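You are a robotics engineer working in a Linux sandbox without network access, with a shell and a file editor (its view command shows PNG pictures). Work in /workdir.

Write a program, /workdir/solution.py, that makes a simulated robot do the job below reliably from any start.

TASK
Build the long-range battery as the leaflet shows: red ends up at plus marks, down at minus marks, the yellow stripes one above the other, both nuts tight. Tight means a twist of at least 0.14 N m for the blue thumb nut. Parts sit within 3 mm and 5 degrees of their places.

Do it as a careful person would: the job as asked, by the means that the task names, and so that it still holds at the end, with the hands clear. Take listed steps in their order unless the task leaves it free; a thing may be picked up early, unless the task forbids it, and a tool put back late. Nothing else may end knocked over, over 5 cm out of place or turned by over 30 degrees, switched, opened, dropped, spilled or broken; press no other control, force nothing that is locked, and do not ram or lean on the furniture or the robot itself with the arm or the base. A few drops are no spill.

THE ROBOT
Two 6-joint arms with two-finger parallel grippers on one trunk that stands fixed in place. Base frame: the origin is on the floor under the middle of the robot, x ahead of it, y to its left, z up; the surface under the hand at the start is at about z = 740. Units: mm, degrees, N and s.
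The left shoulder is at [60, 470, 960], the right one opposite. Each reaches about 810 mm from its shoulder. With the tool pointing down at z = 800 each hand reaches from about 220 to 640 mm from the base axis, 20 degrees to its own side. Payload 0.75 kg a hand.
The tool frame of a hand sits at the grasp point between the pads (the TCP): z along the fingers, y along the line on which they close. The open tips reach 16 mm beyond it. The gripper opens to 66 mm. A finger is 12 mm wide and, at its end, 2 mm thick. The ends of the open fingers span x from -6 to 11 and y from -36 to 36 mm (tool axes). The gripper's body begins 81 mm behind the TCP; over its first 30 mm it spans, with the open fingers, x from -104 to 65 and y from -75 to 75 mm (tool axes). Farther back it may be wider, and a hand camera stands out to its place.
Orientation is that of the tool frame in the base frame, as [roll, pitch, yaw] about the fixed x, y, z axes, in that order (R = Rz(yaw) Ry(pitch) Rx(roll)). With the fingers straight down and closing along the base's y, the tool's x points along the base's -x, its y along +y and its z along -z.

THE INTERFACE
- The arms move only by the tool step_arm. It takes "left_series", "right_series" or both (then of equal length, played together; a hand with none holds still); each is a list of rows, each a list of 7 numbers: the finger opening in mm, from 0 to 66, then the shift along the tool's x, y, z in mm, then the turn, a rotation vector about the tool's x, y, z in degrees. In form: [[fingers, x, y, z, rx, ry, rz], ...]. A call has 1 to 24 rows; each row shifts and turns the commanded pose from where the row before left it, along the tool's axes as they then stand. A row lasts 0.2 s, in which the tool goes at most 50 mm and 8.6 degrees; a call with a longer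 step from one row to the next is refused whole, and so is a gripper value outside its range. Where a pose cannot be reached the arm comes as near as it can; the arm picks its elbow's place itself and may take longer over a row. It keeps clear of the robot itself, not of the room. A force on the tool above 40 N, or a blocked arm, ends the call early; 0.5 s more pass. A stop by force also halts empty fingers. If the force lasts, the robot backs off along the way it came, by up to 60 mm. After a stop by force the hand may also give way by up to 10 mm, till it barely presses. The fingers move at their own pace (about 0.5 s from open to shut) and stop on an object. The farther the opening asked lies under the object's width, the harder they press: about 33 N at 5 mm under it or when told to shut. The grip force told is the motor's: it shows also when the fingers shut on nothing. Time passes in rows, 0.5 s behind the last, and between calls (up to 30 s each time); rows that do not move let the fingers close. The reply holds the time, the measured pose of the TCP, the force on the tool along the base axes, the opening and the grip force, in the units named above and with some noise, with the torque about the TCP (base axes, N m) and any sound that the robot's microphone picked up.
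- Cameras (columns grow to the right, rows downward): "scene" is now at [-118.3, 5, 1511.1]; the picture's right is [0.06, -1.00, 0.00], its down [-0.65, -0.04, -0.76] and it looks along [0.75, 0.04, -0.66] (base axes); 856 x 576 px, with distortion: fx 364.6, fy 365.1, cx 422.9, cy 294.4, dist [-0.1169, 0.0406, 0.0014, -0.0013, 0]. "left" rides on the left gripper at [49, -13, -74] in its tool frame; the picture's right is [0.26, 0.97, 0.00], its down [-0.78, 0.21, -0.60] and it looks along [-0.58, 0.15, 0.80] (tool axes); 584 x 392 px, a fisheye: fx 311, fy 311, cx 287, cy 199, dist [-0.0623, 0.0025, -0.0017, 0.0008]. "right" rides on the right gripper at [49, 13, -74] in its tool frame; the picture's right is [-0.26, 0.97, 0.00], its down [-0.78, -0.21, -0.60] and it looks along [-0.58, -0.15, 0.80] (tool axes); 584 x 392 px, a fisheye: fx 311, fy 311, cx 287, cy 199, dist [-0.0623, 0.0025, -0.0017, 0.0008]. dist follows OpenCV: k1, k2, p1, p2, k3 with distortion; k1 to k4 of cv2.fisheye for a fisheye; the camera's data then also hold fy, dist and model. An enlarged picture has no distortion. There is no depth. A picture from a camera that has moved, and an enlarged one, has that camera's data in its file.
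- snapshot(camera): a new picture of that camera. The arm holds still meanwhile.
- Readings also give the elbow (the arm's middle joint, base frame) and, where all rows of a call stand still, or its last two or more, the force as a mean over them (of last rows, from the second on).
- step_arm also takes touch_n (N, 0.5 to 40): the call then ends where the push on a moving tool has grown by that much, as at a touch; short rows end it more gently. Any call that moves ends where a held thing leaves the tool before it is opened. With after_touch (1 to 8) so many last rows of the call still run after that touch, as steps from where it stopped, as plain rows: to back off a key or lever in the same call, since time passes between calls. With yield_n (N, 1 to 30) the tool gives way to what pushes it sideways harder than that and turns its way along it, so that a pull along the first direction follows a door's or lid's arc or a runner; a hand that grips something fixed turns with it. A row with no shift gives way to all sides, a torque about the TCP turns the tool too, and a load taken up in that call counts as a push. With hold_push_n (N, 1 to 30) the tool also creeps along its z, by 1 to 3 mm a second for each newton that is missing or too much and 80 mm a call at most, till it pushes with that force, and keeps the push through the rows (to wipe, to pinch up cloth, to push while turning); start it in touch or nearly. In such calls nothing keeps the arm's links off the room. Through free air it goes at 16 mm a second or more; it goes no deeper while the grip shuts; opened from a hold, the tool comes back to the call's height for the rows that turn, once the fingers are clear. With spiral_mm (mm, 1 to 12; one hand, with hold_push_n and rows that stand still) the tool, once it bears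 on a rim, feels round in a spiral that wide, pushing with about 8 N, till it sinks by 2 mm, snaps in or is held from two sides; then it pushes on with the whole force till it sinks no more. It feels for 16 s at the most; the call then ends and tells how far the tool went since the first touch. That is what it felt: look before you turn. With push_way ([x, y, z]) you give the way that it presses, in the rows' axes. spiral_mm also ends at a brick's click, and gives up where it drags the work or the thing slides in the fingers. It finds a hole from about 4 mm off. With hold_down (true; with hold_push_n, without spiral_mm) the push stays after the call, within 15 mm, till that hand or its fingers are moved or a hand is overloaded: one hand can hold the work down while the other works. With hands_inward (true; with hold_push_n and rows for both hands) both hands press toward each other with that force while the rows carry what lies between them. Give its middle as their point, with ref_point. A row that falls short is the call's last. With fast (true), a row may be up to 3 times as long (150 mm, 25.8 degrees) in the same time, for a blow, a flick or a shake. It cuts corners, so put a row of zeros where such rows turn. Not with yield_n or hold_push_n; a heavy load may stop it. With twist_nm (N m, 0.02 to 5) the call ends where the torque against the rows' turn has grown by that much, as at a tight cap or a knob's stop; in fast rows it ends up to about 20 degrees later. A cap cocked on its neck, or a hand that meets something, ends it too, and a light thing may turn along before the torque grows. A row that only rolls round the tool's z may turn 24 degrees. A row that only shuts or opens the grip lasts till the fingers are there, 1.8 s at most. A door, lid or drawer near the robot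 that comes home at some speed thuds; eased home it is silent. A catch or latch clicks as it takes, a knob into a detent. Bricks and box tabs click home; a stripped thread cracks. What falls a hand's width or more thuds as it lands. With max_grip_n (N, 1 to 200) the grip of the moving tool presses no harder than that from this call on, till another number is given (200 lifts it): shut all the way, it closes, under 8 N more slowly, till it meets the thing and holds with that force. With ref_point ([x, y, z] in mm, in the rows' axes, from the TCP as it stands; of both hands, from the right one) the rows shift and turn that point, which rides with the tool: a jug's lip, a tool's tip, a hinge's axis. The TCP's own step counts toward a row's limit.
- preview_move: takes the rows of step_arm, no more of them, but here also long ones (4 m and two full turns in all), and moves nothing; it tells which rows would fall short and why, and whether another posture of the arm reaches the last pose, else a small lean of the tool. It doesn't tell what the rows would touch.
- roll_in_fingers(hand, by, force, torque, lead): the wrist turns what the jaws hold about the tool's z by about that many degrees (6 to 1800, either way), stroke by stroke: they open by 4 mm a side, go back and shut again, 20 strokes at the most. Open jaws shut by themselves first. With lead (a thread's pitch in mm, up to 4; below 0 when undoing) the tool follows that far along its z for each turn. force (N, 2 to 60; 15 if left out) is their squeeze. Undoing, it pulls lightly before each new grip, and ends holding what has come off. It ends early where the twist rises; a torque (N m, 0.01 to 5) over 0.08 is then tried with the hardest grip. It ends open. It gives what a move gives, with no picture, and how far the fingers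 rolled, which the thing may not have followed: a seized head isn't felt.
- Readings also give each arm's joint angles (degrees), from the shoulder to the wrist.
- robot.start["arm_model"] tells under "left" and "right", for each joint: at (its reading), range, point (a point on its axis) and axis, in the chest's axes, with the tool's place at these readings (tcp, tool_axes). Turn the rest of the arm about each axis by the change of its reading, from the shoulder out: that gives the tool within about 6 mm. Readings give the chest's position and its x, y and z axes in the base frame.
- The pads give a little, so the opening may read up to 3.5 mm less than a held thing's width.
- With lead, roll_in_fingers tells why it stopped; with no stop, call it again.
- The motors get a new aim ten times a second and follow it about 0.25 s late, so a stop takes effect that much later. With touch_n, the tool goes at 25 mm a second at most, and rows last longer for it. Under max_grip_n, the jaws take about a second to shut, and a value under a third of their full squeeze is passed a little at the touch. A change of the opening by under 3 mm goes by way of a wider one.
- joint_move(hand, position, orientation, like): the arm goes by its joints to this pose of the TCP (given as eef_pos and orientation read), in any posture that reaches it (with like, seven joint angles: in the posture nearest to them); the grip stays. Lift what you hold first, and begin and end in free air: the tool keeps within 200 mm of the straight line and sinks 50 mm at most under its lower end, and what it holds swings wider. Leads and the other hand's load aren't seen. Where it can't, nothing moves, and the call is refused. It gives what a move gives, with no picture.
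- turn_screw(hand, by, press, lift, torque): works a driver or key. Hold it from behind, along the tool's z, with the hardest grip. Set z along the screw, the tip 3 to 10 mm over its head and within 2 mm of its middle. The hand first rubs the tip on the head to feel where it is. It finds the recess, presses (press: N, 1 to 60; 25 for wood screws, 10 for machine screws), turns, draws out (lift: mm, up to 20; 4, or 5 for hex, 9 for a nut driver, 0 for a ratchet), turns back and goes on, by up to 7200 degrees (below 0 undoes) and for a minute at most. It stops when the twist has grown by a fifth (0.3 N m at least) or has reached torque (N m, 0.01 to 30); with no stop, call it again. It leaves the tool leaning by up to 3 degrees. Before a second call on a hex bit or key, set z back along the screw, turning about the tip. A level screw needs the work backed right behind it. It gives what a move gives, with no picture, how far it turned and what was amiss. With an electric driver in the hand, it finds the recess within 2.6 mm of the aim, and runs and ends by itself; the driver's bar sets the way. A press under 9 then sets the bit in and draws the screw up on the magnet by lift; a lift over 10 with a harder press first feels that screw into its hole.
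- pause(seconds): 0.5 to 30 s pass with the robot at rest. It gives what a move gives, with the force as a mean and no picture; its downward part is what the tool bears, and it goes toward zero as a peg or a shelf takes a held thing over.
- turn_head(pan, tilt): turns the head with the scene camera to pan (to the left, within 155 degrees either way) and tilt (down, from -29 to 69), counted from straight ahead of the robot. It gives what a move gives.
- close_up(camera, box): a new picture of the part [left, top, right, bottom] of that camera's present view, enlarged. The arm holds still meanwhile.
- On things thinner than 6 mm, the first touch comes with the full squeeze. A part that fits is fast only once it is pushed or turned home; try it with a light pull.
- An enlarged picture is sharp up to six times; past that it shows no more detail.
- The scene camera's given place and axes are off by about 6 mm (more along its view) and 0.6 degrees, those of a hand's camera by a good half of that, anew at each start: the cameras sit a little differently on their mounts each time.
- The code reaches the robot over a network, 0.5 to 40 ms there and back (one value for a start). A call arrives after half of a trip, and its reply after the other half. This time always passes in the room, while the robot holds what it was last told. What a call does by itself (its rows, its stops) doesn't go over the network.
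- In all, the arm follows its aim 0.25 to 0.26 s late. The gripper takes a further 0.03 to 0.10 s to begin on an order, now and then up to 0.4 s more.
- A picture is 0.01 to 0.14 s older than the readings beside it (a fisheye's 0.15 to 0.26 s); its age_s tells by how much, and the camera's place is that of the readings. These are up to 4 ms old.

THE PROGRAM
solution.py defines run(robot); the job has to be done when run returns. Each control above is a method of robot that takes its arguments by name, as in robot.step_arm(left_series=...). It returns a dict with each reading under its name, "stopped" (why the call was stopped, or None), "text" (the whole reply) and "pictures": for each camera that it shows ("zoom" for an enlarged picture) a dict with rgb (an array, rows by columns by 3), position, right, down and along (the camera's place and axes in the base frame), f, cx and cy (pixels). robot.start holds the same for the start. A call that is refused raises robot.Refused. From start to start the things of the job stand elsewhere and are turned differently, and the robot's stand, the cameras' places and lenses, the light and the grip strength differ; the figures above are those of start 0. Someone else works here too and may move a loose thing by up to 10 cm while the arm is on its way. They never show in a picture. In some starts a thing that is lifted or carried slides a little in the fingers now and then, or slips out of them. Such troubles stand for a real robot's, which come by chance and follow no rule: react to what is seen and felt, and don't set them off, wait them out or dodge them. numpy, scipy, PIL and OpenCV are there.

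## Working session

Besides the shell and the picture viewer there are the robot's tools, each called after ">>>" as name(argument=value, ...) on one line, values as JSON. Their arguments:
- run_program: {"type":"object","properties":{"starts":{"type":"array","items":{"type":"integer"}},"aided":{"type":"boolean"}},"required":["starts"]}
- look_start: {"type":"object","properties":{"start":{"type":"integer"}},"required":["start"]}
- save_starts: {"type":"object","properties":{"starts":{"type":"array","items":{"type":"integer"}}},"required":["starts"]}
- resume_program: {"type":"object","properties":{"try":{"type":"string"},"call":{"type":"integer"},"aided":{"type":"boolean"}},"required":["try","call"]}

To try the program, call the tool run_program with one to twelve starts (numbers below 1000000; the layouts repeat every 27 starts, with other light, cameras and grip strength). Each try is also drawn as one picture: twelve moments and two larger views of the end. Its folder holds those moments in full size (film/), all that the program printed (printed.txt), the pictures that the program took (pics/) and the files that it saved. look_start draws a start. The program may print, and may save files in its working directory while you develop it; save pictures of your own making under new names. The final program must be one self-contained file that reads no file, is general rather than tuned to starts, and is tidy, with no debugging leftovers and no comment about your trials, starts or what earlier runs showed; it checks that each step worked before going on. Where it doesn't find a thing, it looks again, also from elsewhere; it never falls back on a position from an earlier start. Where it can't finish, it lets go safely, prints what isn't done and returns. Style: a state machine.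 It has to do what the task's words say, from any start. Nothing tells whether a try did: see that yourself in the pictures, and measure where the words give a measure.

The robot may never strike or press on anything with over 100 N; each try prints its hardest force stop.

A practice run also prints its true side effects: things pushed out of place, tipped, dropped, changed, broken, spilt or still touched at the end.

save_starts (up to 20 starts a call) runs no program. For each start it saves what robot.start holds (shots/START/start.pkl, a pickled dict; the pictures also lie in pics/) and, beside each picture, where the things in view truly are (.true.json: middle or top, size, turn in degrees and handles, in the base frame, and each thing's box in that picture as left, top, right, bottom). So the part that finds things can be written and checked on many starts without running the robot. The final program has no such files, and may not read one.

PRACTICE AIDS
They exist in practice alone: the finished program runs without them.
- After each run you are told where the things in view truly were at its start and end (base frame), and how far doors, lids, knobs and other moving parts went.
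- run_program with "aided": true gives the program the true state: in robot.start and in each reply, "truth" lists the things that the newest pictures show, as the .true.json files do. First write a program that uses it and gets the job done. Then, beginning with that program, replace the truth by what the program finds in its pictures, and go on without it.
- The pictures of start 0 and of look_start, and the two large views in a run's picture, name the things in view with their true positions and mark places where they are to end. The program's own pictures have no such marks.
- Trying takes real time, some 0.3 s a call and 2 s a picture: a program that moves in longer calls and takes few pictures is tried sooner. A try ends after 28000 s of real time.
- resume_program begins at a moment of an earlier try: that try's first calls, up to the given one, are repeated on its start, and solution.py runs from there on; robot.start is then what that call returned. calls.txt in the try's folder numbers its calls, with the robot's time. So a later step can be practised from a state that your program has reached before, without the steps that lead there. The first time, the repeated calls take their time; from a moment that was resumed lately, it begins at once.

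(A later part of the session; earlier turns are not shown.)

```bash
cd /workdir; ls; wc -l src/*.py; cat src/g_job.py
```

```text
__pycache__
ana.py
ana2.py
build.py
cam.py
dev.py
devtail.py
fit0.py
kin.py
lay.py
layouts.pkl
lib.py
mont.py
old
p1.py
pics
runs
shots
solution.py
src
src_030
start0
t1.py
t10.py
t11.py
t12.py
t13.py
t14.py
t15.py
t16.py
t17.py
t18.py
t19.py
t2.py
t20.py
t21.py
t3.py
t4.py
t5.py
t6.py
t7.py
t8.py
t9.py
x.py
x1.py
x2.py
x3.py
x4.py
   93 src/a_geom.py
  246 src/b_vision.py
  144 src/c_shapes.py
  198 src/d_scene.py
  284 src/e_arm.py
  194 src/f_plan.py
  549 src/g_job.py
 1708 total


# ---------------------------------------------------------------- the job

HALVES = [box((200, 780), (10, 630), (TABLE,)), box((200, 780), (-480, 130), (TABLE,))]
SPIN_GRIP, FIRM_GRIP = (0.6, 0, 16.5), (2.7, 0, 16.5)     # on the wrist's axis; nearer the middle of the pads
NUT_GRIP_HEIGHT, STROKE_END = 85.5, 160.0
RUN_DOWN_TURN = 2050.0      # to just over the lid; one nut alone, run further, would tip it
SEATED_TWIST, SNUG_TWIST, TIGHT_TWIST = 0.04, 0.12, 0.15
PROOF = 0.11                # the sum of readings beyond TIGHT_TWIST that noise does not reach
DRAGGED = 14.0              # only a tight nut drags the battery round so far in one stroke
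SLIPPING_TURN = 540.0       # far more than a seated nut can follow
LOOKOUTS = [level(x, y, TABLE + 240) for x in (330, 530) for y in (-200, 60, 320)]
PATIENCE, MOST_STATES = 12, 500


def building_order(plus):
    """The leaflet's steps: each sort of part with its places in the holder."""
    return [(RED_UP, [level(*socket, SOCKET_FLOOR) for socket in SOCKETS if socket in plus]),
            (RED_DOWN, [level(*socket, SOCKET_FLOOR) for socket in SOCKETS if socket not in plus]),
            (LID, [level(0, 0, CELL_TOP)]), (NUT, [level(*stud, LID_TOP) for stud in STUDS])]


class Job:
    """The state machine: each state is a method that returns the next one."""

    def __init__(self, robot):
        self.link = Link(robot)
        self.arms = [Arm(self.link, side) for side in ("left", "right")]
        self.arm = self.arms[0]             # the one at work
        self.order = building_order([socket for socket in SOCKETS if mark(socket).tone == RED])
        self.lens = self.ground = None
        self.holder = self.approved = None  # its pose; the pose at which it was judged well placed
        self.frame = None                   # its pose as the working hand sees it
        self.loose, self.built = [], []     # things on the table; things in the holder's frame
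        self.move = self.held = None        # the present carry; the load's pose in the tool frame
        self.over_place = False             # a part that leaves the fingers now may be in its place
        self.missed = []                    # where a part was looked for in vain
        self.screwing = []                  # the states still to come for the nuts, each with its nut
        self.turned, self.twists = {}, {}   # for each nut: degrees run down, the highest twist
        self.trim = np.zeros(6)             # what the joint commands need to centre the fingers on a nut
        self.setbacks = 0                   # troubles since the last success

    def run(self):
        state = self.prepare
        for count in itertools.count():
            if self.setbacks >= PATIENCE or count >= MOST_STATES:
                state = self.give_up
            try:
                state = state()
            except (Trouble, ValueError) as trouble:
                print(f"{state.__name__}: {trouble}")
                self.setbacks += 1
                state = None if state == self.give_up else self.recover
            if state is None:
                return

    # ------------------------------------------------------------ what is known

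    def steps(self):
        """The steps that remain, with the places that are still empty."""
        steps = [(kind, [place for place in places if not any(thing.pose is place for thing in self.built)])
                 for kind, places in self.order]
        return [(kind, places) for kind, places in steps if places]

    def things(self):
        """All that stands on the table."""
        if self.holder is None or self.held is not None and self.move.kind is HOLDER:
            return self.loose
        return self.loose + [Thing(HOLDER, self.holder)] + [thing.within(self.holder) for thing in self.built]

    def top(self):
        return LID_TOP if any(thing.kind is LID for thing in self.built) else HOLDER_TOP

    def assembly(self):
        """The shape of the holder with what is built into it."""
        shape = list(HOLDER.shape)
        for index, thing in enumerate(self.built):
            rise, slack = 0.0, 0.4
            if thing.kind is NUT:
                rise, slack = max(RUN_DOWN_TURN - self.turned.get(thing, 0), 0) * THREAD_PITCH / 360, 0.8
            shape += moved(thing.shape(slack, f"part {index}"), level(0, 0, rise - 0.3))
        return shape

    def planner(self, *arms):
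        return Planner(arms or self.arms, self.ground, 3.0 * self.setbacks)

    def nearest_arm(self, place):
        return min(self.arms, key=lambda arm: gap(pose(arm.shoulder), place))

    # ------------------------------------------------------------ going and looking

    def go_over(self, arm, tool, least):
        """Takes the hand, high enough for all on the way, to at least so far above that pose."""
        start, width = arm.tool, 90.0
        body = np.vstack([part.points for part in fingers(arm.opening) + HAND_BODY])
        if self.held is not None and arm is self.arm:
            load = apply(self.held, self.move.kind.cloud)
            body, width = np.vstack([body, load]), max(width, norm(load[:, :2], axis=1).max() + 40)
        route = [start, tool]
        if max(start[0, 3], tool[0, 3]) > 560 and gap(start, tool) > 150:
            near, far = sorted(route, key=lambda end: end[0, 3])
            rotation = arm.true(0.65 * arm.solve(far) + 0.35 * arm.solve(near))[:3, :3]
            route.insert(1, pose((0.65 * far[0, 3] + 0.35 * near[0, 3], far[1, 3], tool[2, 3]), rotation))
        track = np.vstack([np.linspace(a[:2, 3], b[:2, 3], 20) for a, b in zip(route, route[1:])])
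        cloud = np.vstack([(0, 0, TABLE)] + [thing.cloud() for thing in self.things()])
        beside = norm(cloud[:, None, :2] - track, axis=2).min(1) < width
        hang = max(-(body @ end[2, :3]).min() for end in route)
        z = max(cloud[beside, 2].max(initial=TABLE) + 22 + hang, tool[2, 3] + least)
        route = [raised(end, max(z - end[2, 3], 0)) for end in route]
        arm.move(*route)
        arm.jump(arm.within_reach(route[-1]))

    def park(self, arm):
        side = np.sign(arm.shoulder[1])
        parking = pose((300, 500 * side, 990), downward(7 * side))
        if gap(arm.tool, parking) > 40:
            if self.holder is None:
                arm.jump(parking)
            else:
                self.go_over(arm, raised(parking, -70), 70)

    def scene_view(self, points):
        pixels = self.lens.pixels(apply(inv(self.lens.frame), points))
        half = (np.ptp(pixels, axis=0) / self.lens.size).max() * self.lens.size / 2
        centre = np.clip((pixels.min(0) + pixels.max(0)) / 2, half, self.lens.size - half)
        return self.link.close_up("scene", np.r_[centre - half, centre + half])

    def closer_looks(self):
        """Surveys by the hands' cameras, of one part of the table after another."""
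        for place in sorted(LOOKOUTS, key=lambda place: gap(place, self.move.source) if self.move else 0):
            arm = self.nearest_arm(place)
            tool = pose(place[:3, 3], downward(arm.heading(place)))
            arm.jump(tool)
            view = arm.picture(apply(tool, box((-170, 30), (-200, 200), (240,))), 220)
            self.park(arm)
            yield Survey([view])

    def sight(self, kind, guess, search):
        """Where the hand's camera sees a part that is about to be taken."""
        margin = box((-search, search), (-search, search), (0,))
        view = self.arm.picture((apply(guess, kind.cloud[::7])[:, None] + margin).reshape(-1, 3))
        spread = (1, 1, 0.1, 8, 8, 2) if kind.round else (1, 1, 3, 8, 8, 3)
        if tilt_of(guess) > 45:
            spread = (6, 1, 0.1, 2, 8, 8)
        screens = [part for thing in self.things() if gap(thing.pose, guess) < 120 for part in thing.shape()]
        match = self.arm.locate(view, kind.shape, [guess], spread, search, screens)
        if match.quality() < (0.65 if kind.round and not self.setbacks else 0.45):
            raise Trouble(f"the {kind.name} is not where it was")
        return match.found

    def sight_load(self):
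        """Looks at how the part sits in the fingers."""
        arm, kind = self.arm, self.move.kind
        view = arm.picture(apply(arm.tool @ self.held, kind.cloud))
        pivot = pose((3, 0, 9))
        guesses = [raised(arm.tool @ pivot @ pose(rotation=turn((0, angle, 0))) @ inv(pivot) @ self.held, -drop)
                   for drop in (0, 6, 12) for angle in (0, -7, 7)]
        match = arm.locate(view, kind.shape, guesses, (3, 3, 0.1 if kind.round else 2, 2.5, 2.5, 2.5), 6)
        if match.quality() > 0.35:
            self.held = inv(arm.tool) @ match.found

    def sight_holder(self, search, least=0.4, guesses=()):
        """Corrects `frame`, from afar with a search or from near by."""
        arm, (a, b) = self.arm, (63 + search, 40 + search)
        view = arm.picture(apply(self.frame, box((-a, a), (-b, b), (self.top(),))))
        if search > 10:
            guesses = [self.frame @ level(0, 0, 0, yaw) for yaw in (-6, 6)]
        screens = [] if self.held is None else moved(self.move.kind.shape, arm.tool @ self.held)
        spread = (1, 1, 2, 6, 6, 3) if search > 10 else (0.4, 0.4, 1, 3, 3, 1.5)
        match = arm.locate(view, self.assembly(), [self.frame, *guesses], spread, search, screens)
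        if match.quality() < least:
            raise Trouble("the holder is not where it was")
        if match.quality() > 0.35:
            self.frame = match.found
        return match

    # ------------------------------------------------------------ states: getting ready

    def prepare(self):
        for arm in self.arms:
            self.park(arm)
            for opening in (46, 36, 54):
                arm.grip(opening)
                if arm.find_camera():
                    break
        self.link.call("turn_head", pan=6, tilt=52)
        self.lens = Lens(self.link.call("snapshot", camera="scene")["pictures"]["scene"])
        return self.survey

    def survey(self):
        for arm in self.arms:
            self.park(arm)
        survey = Survey([self.scene_view(half) for half in HALVES])
        for look in itertools.chain([survey], self.closer_looks()):
            holder = look.holder(self.assembly(), self.holder)
            if holder is not None:
                break
        else:
            raise Trouble("the holder is not to be seen")
        self.holder, self.loose = holder, survey.loose_things(holder, self.assembly())
        self.ground = Ground(survey, [thing for thing in self.things() if thing.kind is not NUT], self.ground)
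        self.loose = [thing for thing in self.loose if self.ground.bears(thing)]
        return self.choose

    def search(self):
        """Looks from above for a part that the scene camera does not show, or that has fallen over."""
        kind, screens = self.steps()[0][0], moved(self.assembly(), self.holder)
        for look in self.closer_looks():
            found = look.loose_things(self.holder, self.assembly())
            found += look.fallen(kind, screens) if kind.round else []
            parts = [thing for thing in found if thing.kind is kind and self.ground.bears(thing)]
            if parts:
                part = max(parts, key=lambda part: look.fit(kind.shape, part.pose).quality())
                self.loose = [thing for thing in self.loose if thing.kind is not kind] + [part]
                self.missed = [place for place in self.missed if gap(place, part.pose) > 15]
                return self.choose
        raise Trouble(f"no {kind.name} is to be seen")

    def choose(self):
        steps = self.steps()
        if self.held is not None:
            load = Thing(self.move.kind, self.arm.tool @ self.held)
            self.move = self.planner(self.arm).onward(self.things(), load, self.held, steps[0][1], self.holder)
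            return self.carry
        if self.screwing:
            return self.reach_nut
        if not steps:
            return self.inspect
        move, (kind, places) = None, steps[0]
        if kind is not NUT and (self.approved is None or gap(self.approved, self.holder) > 25):
            move = self.planner().work_spot(self.loose, self.holder, self.built, steps)
        if move is None:
            self.approved = self.holder
            parts = [thing for thing in self.loose
                     if thing.kind is kind and all(gap(place, thing.pose) > 15 for place in self.missed)]
            if not parts:
                return self.search
            move = self.planner().next_move(self.things(), parts, places, self.holder)
            if move.cost >= BARRED:
                self.missed.append(move.source)
                self.approved = None
                raise Trouble(f"there is no way to build the {kind.name} in")
        self.move, self.arm = move, move.arm
        if self.arm.calibrated_at is None or gap(self.arm.calibrated_at, self.holder) > 110:
            return self.calibrate
        return self.fetch

    def calibrate(self):
        """Learns the arm's errors from three looks at the holder."""
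        arm, sightings, redness = self.arm, [], 0
        middle = apply(self.holder, (0, 0, self.top()))
        for distance, yaw, lean in ((150, 0, 0), (115, 40, -30), (115, -45, -25)):
            tool = self.planner().viewpoint(arm, self.things(), middle, distance, yaw, lean)
            if sightings:
                arm.move(raised(arm.tool, 25), raised(tool, 25), tool)
            else:
                self.go_over(arm, tool, 0)
                arm.move(tool)
            view = arm.picture(middle + box((-95, 95), (-95, 95), (0,)))
            if sightings:
                match = arm.locate(view, self.assembly(), [self.holder], (2.5, 2.5, 2.5, 6, 6, 6), 15)
            else:
                guesses = [self.holder @ level(0, 0, 0, angle) for angle in (0, -4, 4)]
                match = arm.locate(view, self.assembly(), guesses, (4, 4, 4, 10, 10, 10), 55)
            if match.quality() < 0.5:
                raise Trouble("the holder is not where it was")
            sightings.append((arm.joints, arm.mount @ match.pose))
            arm.calibrate(sightings, self.holder)
            marks = view.pixels(apply(match.pose, [mark_place(socket) for socket in SOCKETS]))
            redness = redness + view.colours(marks[None])[0] @ TONES[RED]
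        if not self.built:
            self.order = building_order([SOCKETS[index] for index in np.argsort(redness)[3:]])
        arm.calibrated_at = self.holder
        self.park(arm)
        return self.choose

    # ------------------------------------------------------------ states: carrying

    def fetch(self):
        arm, move, kind = self.arm, self.move, self.move.kind
        arm.opening = kind.openings[0]
        self.go_over(arm, move.source @ move.grasp, 100)
        self.missed.append(move.source)
        self.loose = [thing for thing in self.loose if thing.kind is not kind or gap(thing.pose, move.source) > 5]
        if kind is HOLDER:
            self.frame = move.source
            source = self.sight_holder(30).found
        else:
            source = self.sight(kind, move.source, 30)
        arm.move(raised(source @ move.grasp, 35), step=15)
        source = self.sight_holder(10).found if kind is HOLDER else self.sight(kind, source, 12)
        arm.move(source @ move.grasp, step=6)
        if norm((arm.tool - source @ move.grasp)[:3, 3]) > 5:
            raise Trouble(f"the fingers did not get round the {kind.name}")
        if not kind.widths[0] < arm.grip(0) < kind.widths[1]:
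            raise Trouble(f"the fingers did not close on the {kind.name}")
        self.held = inv(arm.tool) @ source
        self.missed.pop()
        arm.lift(28, step=7, free=False)
        return self.carry

    def carry(self):
        move = self.move
        tool = move.target @ inv(self.held)
        if move.kind is LID and move.place is not None:
            tool = pose(-50 * tool[:3, 0] * (1, 1, 0)) @ tool
        self.go_over(self.arm, tool, 30)
        if move.kind is not HOLDER:
            self.sight_load()
        return self.set_down if move.place is None else self.insert

    def set_down(self):
        arm, tool = self.arm, self.move.target @ inv(self.held)
        arm.move(raised(tool, 15), step=15)
        arm.move(raised(tool, -3), step=4, free=False)
        if (arm.tool @ self.held)[2, 3] > TABLE + 8:
            raise Trouble(f"something lies under the {self.move.kind.name}")
        self.let_go()
        if self.move.kind is HOLDER:
            self.holder = self.move.target
        else:
            self.loose.append(Thing(self.move.kind, self.move.target))
        return self.survey

    def let_go(self):
        self.arm.lift(0.5, free=False)
        self.held = None
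        self.arm.grip(self.move.kind.openings[1])
        self.arm.lift(40, step=10)

    def insert(self):
        arm, kind, place = self.arm, self.move.kind, self.move.place
        local = inv(self.holder) @ self.move.target

        def tool(z):
            return self.frame @ raised(local, z - local[2, 3]) @ inv(self.held)

        def height():
            return (inv(self.frame) @ arm.tool @ self.held)[2, 3]

        self.frame = self.holder
        self.sight_holder(25)
        self.over_place = True
        if kind.rim < CELL_TOP:
            arm.move(tool(CELL_TOP + 10), step=15)
            self.sight_holder(8)
        arm.move(tool(kind.rim + 18), step=8)
        for _ in range(4):
            arm.follow([arm.solve(tool(kind.rim)) - (0, lead, 0, 0, 0, 0) for lead in (1.0, 0.7)])
            for _ in range(3):
                self.sight_holder(0, 0.0 if kind is LID else 0.4)
                if arm.aim(self.held[:3, 3], apply(self.frame, (*place[:2, 3], kind.rim))) < 1:
                    break
            if arm.dip(self.held[:3, 3], apply(self.frame, (*place[:2, 3], kind.rim - 6))[2]) < 4:
                break
            arm.lift(10, free=False)
            self.sight_load()
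        else:
            raise Trouble(f"the {kind.name} does not go in")
        if kind is not NUT:
            arm.move(tool(kind.seat - 4), step=4, free=False)
        if abs(height() - kind.seat) > 3:
            raise Trouble(f"the {kind.name} rests {height() - kind.seat:.0f} mm off its seat")
        if kind is NUT:
            return self.start_nut
        self.let_go()
        return self.review

    def review(self):
        """Makes sure that a part which has left the fingers is in its place."""
        part, self.over_place = Thing(self.move.kind, self.move.place), False
        self.built.append(part)
        if self.sight_holder(6, 0.0).quality(f"part {len(self.built) - 1}") < 0.45:
            self.built.pop()
            raise Trouble(f"the {part.kind.name} is not in its place")
        self.note_built(part)
        return self.survey

    def note_built(self, part):
        print(f"{part.kind.name} built in")
        self.setbacks = 0
        if part.kind is NUT:
            self.screwing = [(self.run_down, part)]
            for other in self.turned:
                self.screwing += [(self.tighten, nut) for nut in (part, other, part)]
            self.turned[part] = 0.0

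    # ------------------------------------------------------------ states: the nuts

    def start_nut(self):
        nut = Thing(NUT, self.move.place)
        self.held, self.over_place, self.trim = None, False, np.zeros(6)
        self.built.append(nut)
        self.note_built(nut)
        self.turned[nut] = STROKE_END - self.arm.joints[5]
        self.arm.spin(STROKE_END, 14)
        return self.run_down

    def over_nut(self):
        """The point of the pads that takes the nut, and the tool's pose at the start of a stroke."""
        state, nut = self.screwing[0]
        pad = FIRM_GRIP if state == self.tighten else SPIN_GRIP
        point = apply(self.frame, (*nut.pose[:2, 3], NUT_GRIP_HEIGHT))
        rotation = swing(UP, self.frame[:3, 2]) @ downward(self.arm.heading(pose(point)) + STROKE_END)
        return pad, pose(point - rotation @ pad, rotation)

    def nut_miss(self):
        """From the point of the pads that takes the nut to the nut."""
        pad, tool = self.over_nut()
        return apply(tool, pad) - apply(self.arm.tool, pad)

    def reach_nut(self):
        state, nut = self.screwing[0]
        arm = self.nearest_arm(self.holder @ nut.pose)
        if arm is not self.arm:
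            self.park(self.arm)
            self.arm = arm
        if arm.calibrated_at is None:
            return self.calibrate
        self.frame, self.trim, arm.opening = self.holder, np.zeros(6), 34
        if arm.solve(self.over_nut()[1])[2] < JOINT_LOW[2]:
            raise Trouble("the nut is out of reach")
        self.go_over(arm, self.over_nut()[1], 35)
        self.sight_holder(25)
        arm.move(self.over_nut()[1], step=7)
        return state

    def follow_holder(self):
        """Sees where the holder is, which may have turned along with the nut."""
        axis = self.screwing[0][1].pose
        self.sight_holder(4, guesses=[self.frame @ axis @ level(0, 0, 0, -yaw) @ inv(axis) for yaw in (7, 14, 21, 28)])
        self.holder = level(*self.frame[:2, 3], TABLE, yaw_of(self.frame))

    def release_nut(self):
        if self.arm.opening < 34:
            self.arm.grip(34)
        self.arm.spin(-STROKE_END)
        self.follow_holder()

    def regrip(self):
        """Centres the fingers on the nut by the camera and takes it for a new stroke."""
        arm = self.arm
        for attempt in range(5):
            joints = np.r_[arm.solve(self.over_nut()[1])[:5], arm.command[5]]
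            arm.play([arm.balance(joints) * (1, 1, 1, 1, 1, 0) + self.trim + (0, 0, 0, 0, 0, joints[5])])
            if attempt:
                arm.spin(40 - STROKE_END)
            self.release_nut()
            miss = self.nut_miss()
            if norm(miss[:2]) < 1.8 + 0.2 * attempt and -2.5 < miss[2] < 3.5:
                break
            self.trim[:3] += 0.6 * np.linalg.solve(arm.jacobian(arm.joints, SPIN_GRIP)[:, :3], miss)
        else:
            raise Trouble("the fingers do not settle round the nut")
        if not NUT.widths[0] < arm.grip(0) < NUT.widths[1]:
            raise Trouble("the fingers did not close on the nut")

    def leave_nut(self):
        self.release_nut()
        (_, nut), self.setbacks = self.screwing.pop(0), 0
        if self.screwing and self.screwing[0][1] is nut:
            return self.screwing[0][0]
        self.arm.lift(35, step=10)
        return self.reach_nut if self.screwing else self.survey

    def run_down(self):
        nut = self.screwing[0][1]
        while (rest := RUN_DOWN_TURN - self.turned[nut]) > 40:
            self.regrip()
            free = self.arm.spin(min(rest - STROKE_END, STROKE_END), 14, twist_nm=SNUG_TWIST)
            self.turned[nut] += self.arm.joints[5] + STROKE_END
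            if not free and self.turned[nut] > RUN_DOWN_TURN - 500:
                break
        print(f"nut run down by {self.turned[nut]:.0f} degrees")
        return self.leave_nut()

    def tighten(self):
        """Turns a nut in steps till its twist reads high, till it drags the battery round, or till
        the fingers have long slipped on it.  A weak grip bites better in long, brisk steps."""
        arm, nut = self.arm, self.screwing[0][1]
        friction = np.mean([arm.twist(12) for _ in range(8)])
        twists, surplus, tight = [], 0.0, False
        rest = SLIPPING_TURN / (2 if nut in self.twists else 1)
        while not tight:
            if len(twists) > 100:
                raise Trouble("the nut does not get tight")
            self.regrip()
            start, step = self.frame, np.interp(arm.read("finger_force"), (26, 32), (46, 12))
            while not tight and arm.command[5] + step < STROKE_END:
                twists.append(arm.twist(step) - friction)
                surplus = max(surplus + twists[-1] - TIGHT_TWIST, 0)
                if np.mean(twists[-3:]) > SEATED_TWIST:
                    rest -= step
                    self.follow_holder()
                tight = surplus > PROOF or yaw_of(inv(self.frame) @ start) > DRAGGED or rest < 0
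                if arm.read("grip_width") < NUT.widths[0] or abs(self.nut_miss() @ arm.tool[:3, 0]) > 3:
                    break
        self.twists[nut] = max(self.twists.get(nut, 0), *twists)
        print(f"nut tightened with up to {max(twists):.2f} N m")
        return self.leave_nut()

    # ------------------------------------------------------------ states: the end

    def inspect(self):
        self.frame = self.holder
        middle = apply(self.holder, (0, 0, LID_TOP))
        self.go_over(self.arm, self.planner().viewpoint(self.arm, self.things(), middle, 100, 0, -30), 0)
        match = self.sight_holder(25)
        self.park(self.arm)
        amiss = [thing.kind.name for index, thing in enumerate(self.built)
                 if thing.kind in (LID, NUT) and match.quality(f"part {index}") < 0.5]
        print(f"not seen in its seat: {', '.join(amiss)}" if amiss else "the battery is built")
        return None

    def recover(self):
        """Frees the hand, or keeps what it still holds, and takes it up."""
        arm, move, width = self.arm, self.move, self.arm.read("grip_width")
        if self.held is not None and not move.kind.widths[0] < width < move.kind.widths[1]:
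            self.held = None
        if self.held is None and arm.opening < 5:
            arm.grip(np.clip(width + 12, 26, 66))
        arm.lift(np.clip(920 - arm.tool[2, 3], 1, 60), step=10, free=False)
        if self.held is None and self.over_place:
            return self.review
        self.over_place = False
        if self.held is not None and move.kind is HOLDER:
            move.source, move.target = move.target, move.source
            return self.carry
        return self.survey if self.lens else self.prepare

    def give_up(self):
        """Tells what is left to do, stands a load on the table and takes the hands away."""
        left = [f"building a {kind.name} in" for kind, places in self.steps() for _ in places]
        print("not done:", ", ".join(left + ["tightening the nuts"] * bool(left or self.screwing)) or "the last look")
        self.recover()
        if self.held is not None:
            if self.move.kind is not HOLDER:
                load = Thing(self.move.kind, self.arm.tool @ self.held)
                self.move = self.planner(self.arm).onward(self.things(), load, self.held, [], self.holder)
            self.carry()
            self.set_down()
        for arm in self.arms:
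            self.park(arm)
        return None


def run(robot):
    Job(robot).run()
```

```bash
cd /workdir; cat src/a_geom.py src/b_vision.py src/c_shapes.py
```

```text
"""Builds the long-range battery: six cells, the contact lid and two thumb nuts.

Lengths are in mm and angles in degrees.  A pose is a 4 x 4 matrix.  The scene camera
maps the bench; every grasp and every fit is then guided by the hand's own camera.
"""
import copy
import itertools

import cv2
import numpy as np
from numpy.linalg import inv, norm
from scipy.ndimage import maximum_filter1d
from scipy.optimize import least_squares, linear_sum_assignment
from scipy.spatial import ConvexHull
from scipy.spatial.transform import Rotation


# ---------------------------------------------------------------- geometry

def turn(vector):
    """Rotation matrix of a rotation vector."""
    return cv2.Rodrigues(np.radians(np.asarray(vector, float)))[0]


def turn_of(rotation):
    return np.degrees(Rotation.from_matrix(rotation).as_rotvec())


def pose(place=(0, 0, 0), rotation=np.eye(3)):
    matrix = np.eye(4)
    matrix[:3, :3] = rotation
    matrix[:3, 3] = place
    return matrix


def level(x, y, z, yaw=0.0):
    return pose((x, y, z), turn((0, 0, yaw)))


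def apply(matrix, points):
    return np.asarray(points, float) @ matrix[:3, :3].T + matrix[:3, 3]


def raised(matrix, height):
    return pose((0, 0, height)) @ matrix


def yaw_of(matrix):
    return np.degrees(np.arctan2(matrix[1, 0], matrix[0, 0]))


def tilt_of(matrix):
    return np.degrees(np.arccos(np.clip(matrix[2, 2], -1, 1)))


def wrap(angle):
    return (angle + 180) % 360 - 180


def swing(start, end):
    """The smallest rotation that takes one unit vector to another."""
    axis = np.cross(start, end)
    return turn(axis / (norm(axis) + 1e-12) * np.degrees(np.arctan2(norm(axis), start @ end)))


def frame_from_axes(axes, place):
    u, _, vt = np.linalg.svd(np.array(axes, float).T)
    return pose(place, u @ vt)


def ring(radius, z, x=0.0, y=0.0, corners=32):
    angle = np.arange(corners) * 2 * np.pi / corners
    return np.c_[x + radius * np.cos(angle), y + radius * np.sin(angle), np.full(corners, z)]


def rectangle(a, b, z, x=0.0, y=0.0, radius=0.0):
    """Counter-clockwise outline with half sides a and b."""
    points = []
    for quarter, (sx, sy) in enumerate(((1, 1), (-1, 1), (-1, -1), (1, -1))):
        for angle in (quarter + np.linspace(0, 1, 4 if radius else 1)) * np.pi / 2:
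            points.append((x + sx * (a - radius) + radius * np.cos(angle),
                           y + sy * (b - radius) + radius * np.sin(angle), z))
    return np.array(points)


def plus_sign(a, b, z, x, y):
    arm = np.array([(a, b, 0), (b, b, 0), (b, a, 0)])
    return np.vstack([apply(level(x, y, z, 90 * k), arm) for k in range(4)])


def box(xs, ys, zs):
    return np.array(list(itertools.product(xs, ys, zs)), float)


# ---------------------------------------------------------------- pictures and model fitting

DARK, LIGHT, RED, TEAL, BLUE, YELLOW, EITHER = range(7)
TONES = np.array([(-1 / 3,) * 3, (1 / 3,) * 3, (1, -.5, -.5), (-1, .6, .4), (-.7, -.3, 1),
                  (.5, .5, -1), (1 / 3,) * 3], np.float32)
TELLTALES = ("mark", "stud", "hole", "plug", "stripe")      # they tell a part from itself turned round


class Lens:
    """Projection of a camera, with its distortion."""

    def __init__(self, data):
        self.frame = frame_from_axes([data["right"], data["down"], data["along"]], data["position"])
        self.focal = np.array([data["f"], data.get("fy", data["f"])], float)
        self.centre = np.array([data["cx"], data["cy"]], float)
        self.model = data.get("model")
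        self.dist = np.array(data.get("dist", np.zeros(5)), float)
        self.size = np.array(data["rgb"].shape[1::-1])

    def pixels(self, points):
        """Pixels of points given in the camera's frame."""
        flat, k = points[..., :2] / np.maximum(points[..., 2:], 1.0), self.dist
        if self.model:
            radius = norm(flat, axis=-1, keepdims=True) + 1e-9
            bent = np.arctan(radius) if self.model == "fisheye" else radius
            flat = flat / radius * bent * (1 + k[0] * bent ** 2 + k[1] * bent ** 4)
        return flat * self.focal + self.centre


class View(Lens):
    """An enlarged (distortion-free) picture."""

    def __init__(self, data):
        super().__init__(data)
        self.rgb = cv2.GaussianBlur(np.asarray(data["rgb"], np.float32), (0, 0), 0.7)
        self.slopes = {}

    def colours(self, pixels, image=None):
        pixels = np.asarray(pixels, np.float32)
        return cv2.remap(self.rgb if image is None else image, pixels[..., 0], pixels[..., 1],
                         cv2.INTER_LINEAR, borderMode=cv2.BORDER_REPLICATE)

    def inside(self, pixels, margin=2):
        return ((pixels > margin) & (pixels < self.size - 1 - margin)).all(-1)

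    def slope(self, blur):
        """Colour gradients relative to the brightness: rows x columns x 6."""
        if blur not in self.slopes:
            soft = cv2.GaussianBlur(self.rgb, (0, 0), blur)
            both = np.dstack([cv2.Sobel(soft, cv2.CV_32F, 1, 0), cv2.Sobel(soft, cv2.CV_32F, 0, 1)])
            self.slopes[blur] = both * blur / (soft.mean(2, keepdims=True) + 25)
        return self.slopes[blur]


class Part:
    """A convex solid, seen by its outline, or a flat figure on a face with that normal.

    The tone grows from outside to inside; slack is how far the true edge may lie off.
    """

    def __init__(self, points, tone, normal=None, slack=0.1, name=""):
        self.points = np.vstack(points) if isinstance(points, list) else points
        self.tone, self.slack, self.name = tone, slack, name
        self.normal = None if normal is None else np.array(normal, float)
        self.planes = None
        if normal is None:
            planes = ConvexHull(self.points).equations
            self.planes = planes[np.unique(planes.round(3), axis=0, return_index=True)[1]]

    def moved(self, matrix, slack=0.0, name=None):
        part = copy.copy(self)
        part.points = apply(matrix, self.points)
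        part.slack, part.name = max(self.slack, slack), self.name if name is None else name
        if self.planes is None:
            part.normal = matrix[:3, :3] @ self.normal
        else:
            part.planes = self.planes @ inv(matrix)
        return part


def moved(shape, matrix, slack=0.0, name=None):
    return [part.moved(matrix, slack, name) for part in shape]


def hidden(points, eye, planes):
    """Which points a convex solid hides from the eye."""
    near = planes[:, :3] @ eye + planes[:, 3] + 0.25
    far = points @ planes[:, :3].T + planes[:, 3] + 0.25
    crossing = near / np.where(near == far, 1e-9, near - far)
    enter = np.where((near > 0) & (far <= 0), crossing, 0).max(1)
    leave = np.where((near <= 0) & (far > 0), crossing, 1).min(1)
    return (enter < leave) & ~((near > 0) & (far > 0)).any(1)


class Edges:
    """Points along the visible edges of a shape that stands at a pose in a camera's frame."""

    def __init__(self, view, shape, matrix, blockers=(), spacing=5.0):
        back = inv(matrix)
        eye, found = back[:3, 3], []
        for index, part in enumerate(shape):
            if part.tone is None:
                continue
            if part.planes is None and (eye - part.points[0]) @ part.normal <= 0:
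                continue
            seen = apply(matrix, part.points)
            pixels = view.pixels(seen)
            order = np.arange(len(pixels))
            if part.planes is not None:
                order = cv2.convexHull(pixels.astype(np.float32), returnPoints=False).ravel()
            if cv2.contourArea(pixels[order].astype(np.float32), oriented=True) < 0:
                order = order[::-1]
            after = np.roll(order, -1)
            way = np.r_[0, np.cumsum(norm(pixels[after] - pixels[order], axis=1))]
            stops = np.arange(spacing / 2, min(way[-1], 8000), spacing)
            side = np.searchsorted(way, stops) - 1
            share = (stops - way[side]) / (way[side + 1] - way[side])
            a, b = order[side], after[side]
            share = share * seen[a, 2] / (share * seen[a, 2] + (1 - share) * seen[b, 2])
            along = part.points[b] - part.points[a]
            points = part.points[a] + along * share[:, None]
            probes = points if part.normal is None else points + 1.2 * part.normal
            found.append(np.c_[points, along / norm(along, axis=1)[:, None], probes, np.full(len(a), index)])
        table = np.vstack(found)
        table = table[view.inside(view.pixels(apply(matrix, table[:, :3])))]
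        for index, part in enumerate(shape):
            if part.planes is not None:
                table = table[~hidden(table[:, 6:9], eye, part.planes) | (table[:, 9] == index)]
        for part in blockers:
            if part.planes is not None:
                table = table[~hidden(table[:, 6:9], eye, part.planes @ matrix)]
        self.points, self.part = table[:, :3], table[:, 9].astype(int)
        self.tone = np.array([part.tone or 0 for part in shape])[self.part]
        seen = apply(matrix, self.points)
        self.pixels = view.pixels(seen)
        ahead = view.pixels(apply(matrix, self.points + 0.01 * table[:, 3:6])) - self.pixels
        self.normals = np.c_[-ahead[:, 1], ahead[:, 0]] / (norm(ahead, axis=1)[:, None] + 1e-12)
        slack = np.array([part.slack for part in shape])[self.part]
        self.slack = np.maximum(0.6, slack * view.focal[0] / seen[:, 2])
        # How each edge shifts along its normal for a turn and a shift of the shape.
        pull = np.c_[self.normals, -(self.normals * seen[:, :2]).sum(1) / seen[:, 2]]
        pull = (pull * view.focal[0] / seen[:, 2:]) @ matrix[:3, :3]
        self.jacobian = np.c_[np.radians(np.cross(self.points, pull)), pull]

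    def __len__(self):
        return len(self.points)

    def profiles(self, view, reach):
        """Offsets along the normals, the step in tone there and its strength from 0 to 1."""
        offsets = np.arange(-reach - 1.5, reach + 1.6, 0.5)
        colours = view.colours(self.pixels[:, None] + self.normals[:, None] * offsets[None, :, None])
        value, light = np.einsum("nsk,nk->ns", colours, TONES[self.tone]), colours.mean(2)
        step = value[:, 4:] - value[:, :-4]
        step = np.where(self.tone[:, None] == EITHER, np.abs(step), step)
        strength = np.tanh(np.maximum(step / (light[:, 4:] + light[:, :-4] + 50) - 0.012, 0) * 9)
        a, b, c = step[:, :-2], step[:, 1:-1], step[:, 2:]
        exact = offsets[3:-3] + 0.25 * (a - c) / np.minimum(a - 2 * b + c, -1e-6)
        return offsets[3:-3], exact, np.where((b >= c) & (b > a), strength[:, 1:-1], 0)


def slide(view, edges, reach, step=4):
    """The shift of the picture that suits the edges best, and its score."""
    slope = view.slope(0.7 * step)
    grid = np.arange(-(reach // step), reach // step + 1) * step
    shifts = np.stack(np.meshgrid(grid, grid), -1).reshape(-1, 2)
    where = np.rint(edges.pixels[None] + shifts[:, None]).astype(int)
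    weights = np.c_[TONES[edges.tone] * edges.normals[:, :1], TONES[edges.tone] * edges.normals[:, 1:]]
    held = np.clip(where, 0, view.size - 1)
    answer = np.einsum("snk,nk->sn", slope[held[..., 1], held[..., 0]], weights.astype(np.float32))
    score = (np.tanh(1.5 * answer) * view.inside(where, 0) * (edges.tone != EITHER)).mean(1)
    return shifts[score.argmax()], score.max()


def slid(view, shape, matrix, reach, blockers=(), step=4):
    """The pose shifted across the view, by up to reach pixels, to the best match; its score."""
    edges = Edges(view, shape, matrix, blockers, 2.5 * step)
    if len(edges) < 8:
        return matrix, 0.0
    shift, score = slide(view, edges, int(reach), step)
    depth = apply(matrix, edges.points)[:, 2].mean()
    return pose(np.r_[shift / view.focal * depth, 0]) @ matrix, score


class Match:
    """A shape fitted to a view.  spread: how far the guess may be off, in turn and in shift."""

    def __init__(self, view, shape, guess, spread, reach=12, blockers=()):
        self.view, self.shape, self.guess, self.pose = view, shape, guess, guess
        self.prior = np.diag(1 / np.array(spread, float) ** 2)
        self.good, self.names = np.zeros(0, bool), np.zeros(0, str)
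        self.covariance = inv(self.prior)
        for span in [r for r in (reach, reach / 2.5) if r > 4] + [4, 3, 3]:
            self.edges = Edges(view, shape, self.pose, blockers)
            if len(self.edges) < 12:
                self.good, self.names = np.zeros(0, bool), np.zeros(0, str)
                return
            change = self.vote(int(span)) if span > 4 else self.polish(span)
            self.pose = self.pose @ pose(change[3:], turn(change[:3]))

    def departure(self):
        off = inv(self.guess) @ self.pose
        return np.r_[turn_of(off[:3, :3]), off[:3, 3]]

    def vote(self, reach):
        """Tries the poses that random sets of edges suggest and keeps the best supported."""
        edges, random, off = self.edges, np.random.default_rng(0), self.departure()
        offsets, _, strength = edges.profiles(self.view, reach)
        chance = strength.max(1) + 1e-6
        sets = random.choice(len(edges), (500, 8), p=chance / chance.sum())
        picks = (strength[sets] * random.uniform(0.5, 1, (500, 8, len(offsets)))).argmax(2)
        rows = edges.jacobian[sets]
        normal = np.einsum("hni,hnj->hij", rows, rows) + self.prior
        right = np.einsum("hni,hn->hi", rows, offsets[picks]) - self.prior @ off
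        changes = np.vstack([np.linalg.solve(normal, right[..., None])[..., 0], np.zeros(6)])
        support = sum(maximum_filter1d(strength, width, axis=1) for width in (5, 11)) / 2
        column = np.rint((changes @ edges.jacobian.T - offsets[0]) * 2).astype(int)
        within = (column >= 0) & (column < len(offsets))
        score = (support[np.arange(len(edges)), column.clip(0, len(offsets) - 1)] * within).mean(1)
        penalty = np.einsum("hi,ij,hj->h", changes + off, self.prior, changes + off)
        return changes[(score - 0.004 * penalty).argmax()]

    def polish(self, reach):
        edges, off, change = self.edges, self.departure(), np.zeros(6)
        offsets, exact, strength = edges.profiles(self.view, reach)
        each = np.arange(len(edges))
        for widen in (2.0, 1.5, 1.0, 1.0):
            expected, scale = edges.jacobian @ change, edges.slack * widen
            pick = (strength / (1 + ((offsets - expected[:, None]) / (2 * scale[:, None])) ** 2)).argmax(1)
            sure = strength[each, pick]
            target = np.where(sure > 0, exact[each, pick], expected)
            weight = sure / (1 + ((target - expected) / scale) ** 2) ** 2 / (2 * scale) ** 2
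            normal = edges.jacobian.T @ (edges.jacobian * weight[:, None]) + self.prior
            change = np.linalg.solve(normal, edges.jacobian.T @ (weight * target) - self.prior @ off)
        self.good = (sure > 0.15) & (np.abs(target - edges.jacobian @ change) < 1.7 * edges.slack)
        self.names = np.array([part.name for part in self.shape])[edges.part]
        self.covariance = inv(normal)
        return change

    def quality(self, *names):
        """The share of the edges (of the parts so named) that the picture bears out."""
        chosen = self.good[np.isin(self.names, names)] if names else self.good
        return chosen.sum() / (len(chosen) + 4)

    def merit(self):
        return self.quality() + self.quality(*TELLTALES)
# ---------------------------------------------------------------- the parts

UP, DOWN = np.array([0, 0, 1.0]), np.array([0, 0, -1.0])
TABLE = 740.0
SOCKETS = [(x, y) for y in (22, -22) for x in (0, -25, 25)]
STUDS = [(-49, 9), (49, 9)]
RACK_HOLES = (-42, 0, 42)
SOCKET_FLOOR, HOLDER_TOP, CELL_TOP, LID_TOP, STUD_TOP = 5.0, 20.0, 75.0, 81.1, 87.5
CELL_LENGTH, NUT_HEIGHT, THREAD_PITCH = 70.0, 14.0, 0.8
FLIP = pose((0, 0, CELL_LENGTH), turn((180, 0, 0)))


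def lathe(profile, x=0.0, y=0.0, corners=32):
    return [ring(radius, z, x, y, corners) for radius, z in profile]


def slab(a, b, top, radius, chamfer):
    return [rectangle(a, b, 0, radius=radius), rectangle(a, b, top - chamfer, radius=radius),
            rectangle(a - chamfer, b - chamfer, top, radius=radius - chamfer)]


def mark_place(socket):
    return socket[0], 5.2 * np.sign(socket[1]), 20.3


def mark(socket):
    """The mark beside a socket, in the leaflet's zigzag."""
    x, y, z = mark_place(socket)
    if (x != 0) == (y > 0):
        return Part(plus_sign(3.86, 1.06, z, x, y), RED, UP, name="mark")
    return Part(rectangle(3.85, 1.05, z, x, y), LIGHT, UP, name="mark")


def stud(x, y):
    return Part(lathe([(2.47, HOLDER_TOP), (2.47, STUD_TOP - 1.5), (1.2, STUD_TOP)], x, y, 16),
                EITHER, slack=0.15, name="stud")


HOLDER_SHAPE = ([Part(slab(61, 38, HOLDER_TOP, 6.2, 0.83), DARK, name="body")]
                + [Part(ring(10.9, 19.1, *socket), DARK, UP, name="socket") for socket in SOCKETS]
                + [mark(socket) for socket in SOCKETS] + [stud(*place) for place in STUDS])
LID_SHAPE = ([Part(slab(61, 38.05, 6.1, 6.3, 1.0), DARK, name="plate"),
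              Part(box((50, -50), (-38.2,), (4.6, 0.8))[[0, 2, 3, 1]], YELLOW, (0, -1, 0), 0.3, "stripe"),
              Part(rectangle(15, 15, 22.1), TEAL, UP, name="label"),
              Part([rectangle(18, 20, 6.1, radius=2), rectangle(18, 20, 20, radius=2),
                    rectangle(17.4, 19.4, 21.4, radius=1.4), rectangle(16, 18, 22)], EITHER, slack=0.3, name="block"),
              Part(box((-7.8, 7.8), (-19.9, -24.4), (9.3, 17)), YELLOW, slack=0.3, name="plug")]
             + [Part(ring(2.87, 5.3, *place), DARK, UP, name="hole") for place in STUDS])
CELL_SHAPE = [Part(lathe([(9.7, 0), (10.5, 0.8), (10.5, 56.55)]), TEAL, name="sleeve"),
              Part(lathe([(10.5, 56.55), (10.5, 68.7), (9.7, 69.5)]), RED, name="band"),
              Part(ring(4.5, 69.7), TEAL, UP, name="button"), Part(ring(7.9, 0), RED, DOWN, name="base")]
RACK_SHAPE = ([Part(slab(66, 26, 20, 4, 1), YELLOW, slack=0.6, name="body")]
              + [Part(ring(11.3, 19.5, x), DARK, UP, 0.5, "socket") for x in RACK_HOLES])
NUT_SHAPE = [Part(lathe([(8.9, 0), (9.3, 0.6), (9.3, 13.4), (8.9, NUT_HEIGHT)]), BLUE, slack=0.35, name="knurl"),
             Part(ring(2.9, 13.4), EITHER, UP, 0.2, "bore"), Part(ring(2.9, 0.6), EITHER, DOWN, 0.2, "bore")]
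FINGER = np.array([(-1.6, -0.06, 16.0), (8.42, -0.06, 15.9), (-1.24, 1.62, 16.93), (8.08, 1.62, 16.84),
                   (-15.75, 3.83, -23.86), (17.58, 3.83, -24.19), (-14.3, 19.94, -23.87), (16.15, 19.94, -24.17)])
HAND_BODY = [Part(box((-104, 65), (-75, 75), (-81, -220)), None), Part(box((30, 68), (-35, 35), (-70, -81)), None)]


def fingers(opening):
    """The finger ends in the tool frame, and their roots as a mere screen."""
    parts = []
    for side in (-1, 1):
        root = np.vstack([FINGER[4:] + (0, 0, 2), box((-27, 26), (7, 36), (-60, -81))])
        for points, tone in ((FINGER, DARK), (root * (1.1, 1, 1) + (0, -0.6, 0), None)):
            parts.append(Part((points + (0, opening / 2, 0)) * (1, side, 1), tone, name="finger"))
    return parts


def column(radius, low, high, x=0.0, y=0.0):
    heights = np.linspace(low, high, int((high - low) / 9) + 2)
    return np.vstack(lathe([(radius, z) for z in heights], x, y, 10 if radius > 5 else 4))


def sheet(a, b, z):
    return box(np.linspace(-a, a, int(a / 4.5) + 2), np.linspace(-b, b, int(b / 4.5) + 2), (z,))


def downward(yaw, lean=0.0):
    """Fingers down; a lean below zero takes the hand's body toward its camera's side."""
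    return turn((0, 0, yaw)) @ turn((0, 180 + lean, 0))


def pinch(point, pad, yaw, lean, floor=None):
    """The tool's pose that puts a point of the pads on a part's point; with `floor`, at the
    height that keeps the fingertips so far up."""
    rotation = downward(yaw, lean)
    place = np.array(point, float) - rotation @ pad
    if floor is not None:
        place[2] = floor - (FINGER[:2] @ rotation.T)[:, 2].min()
    return pose(place, rotation)


class Kind:
    """A sort of part.  Its frame stands on the middle of its underside as it is built in.

    cloud: points that the hand must keep off.  grasps: the tool's poses in that frame.
    openings: of the fingers, to take it and to let it go.  widths: what a good grip reads.
    rim, seat: its heights in the holder where it first meets its place and where it rests.
    """

    def __init__(self, name, shape, cloud, grasps=(), openings=(), widths=(), round_=False, rim=0.0, seat=0.0):
        self.name, self.shape, self.cloud, self.grasps = name, shape, cloud, np.array(grasps)
        self.openings, self.widths, self.round, self.rim, self.seat = openings, widths, round_, rim, seat

    def lying(self):
        """The pose of a round part that lies along x, its own x upward."""
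        radius, _, length = self.cloud.max(0)
        return frame_from_axes([UP, (0, -1, 0), (1, 0, 0)], (-length / 2, 0, radius))


LEANS = (0, -8, -15, -22, -29, -36, -43, -50, -57)
CELL = dict(cloud=column(10.5, 0, CELL_LENGTH), openings=(40, 28), widths=(17.5, 23), round_=True,
            grasps=[pinch((0, 0, 61), (3, 0, 8 if lean > -55 else 10), 0, lean) for lean in LEANS + (-65, -72)],
            rim=HOLDER_TOP, seat=SOCKET_FLOOR)
RED_UP = Kind("red-up cell", CELL_SHAPE, **CELL)
RED_DOWN = Kind("red-down cell", moved(CELL_SHAPE, FLIP), **CELL)
LID = Kind("lid", LID_SHAPE, np.vstack([sheet(61, 38, 6), sheet(18, 21, 22)]),
           [pinch((0, y, 0), (3.4, 0, 12), yaw, lean, 10.5) for lean in range(-45, 40, 10)
            for yaw, y in ((90, 0), (-90, 0), (0, -2), (180, -2))], (60, 54), (32, 47), False, 87.0, CELL_TOP)
NUT = Kind("nut", NUT_SHAPE, column(9.6, 0, NUT_HEIGHT),
           [pinch((0, 0, 0), (1.2, 0, 11), 0, lean, 2.8) for lean in LEANS], (36, 30), (15, 20.5), True, 88.0, 84.0)
HOLDER = Kind("holder", HOLDER_SHAPE,
              np.vstack([sheet(61, 38, HOLDER_TOP)] + [column(2.5, HOLDER_TOP, STUD_TOP, *at) for at in STUDS]),
              [pinch((*at, 66), (3, 0, 9), yaw, lean) for at in STUDS for yaw in range(0, 360, 15) for lean in LEANS],
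              (26, 22), (2, 7))
RACK = Kind("rack", RACK_SHAPE, sheet(66, 26, 20))


class Thing:
    """A part at a pose."""

    def __init__(self, kind, matrix):
        self.kind, self.pose = kind, matrix

    def within(self, frame):
        return Thing(self.kind, frame @ self.pose)

    def shape(self, slack=0.0, name=None):
        return moved(self.kind.shape, self.pose, slack, name)

    def cloud(self):
        return apply(self.pose, self.kind.cloud)
```

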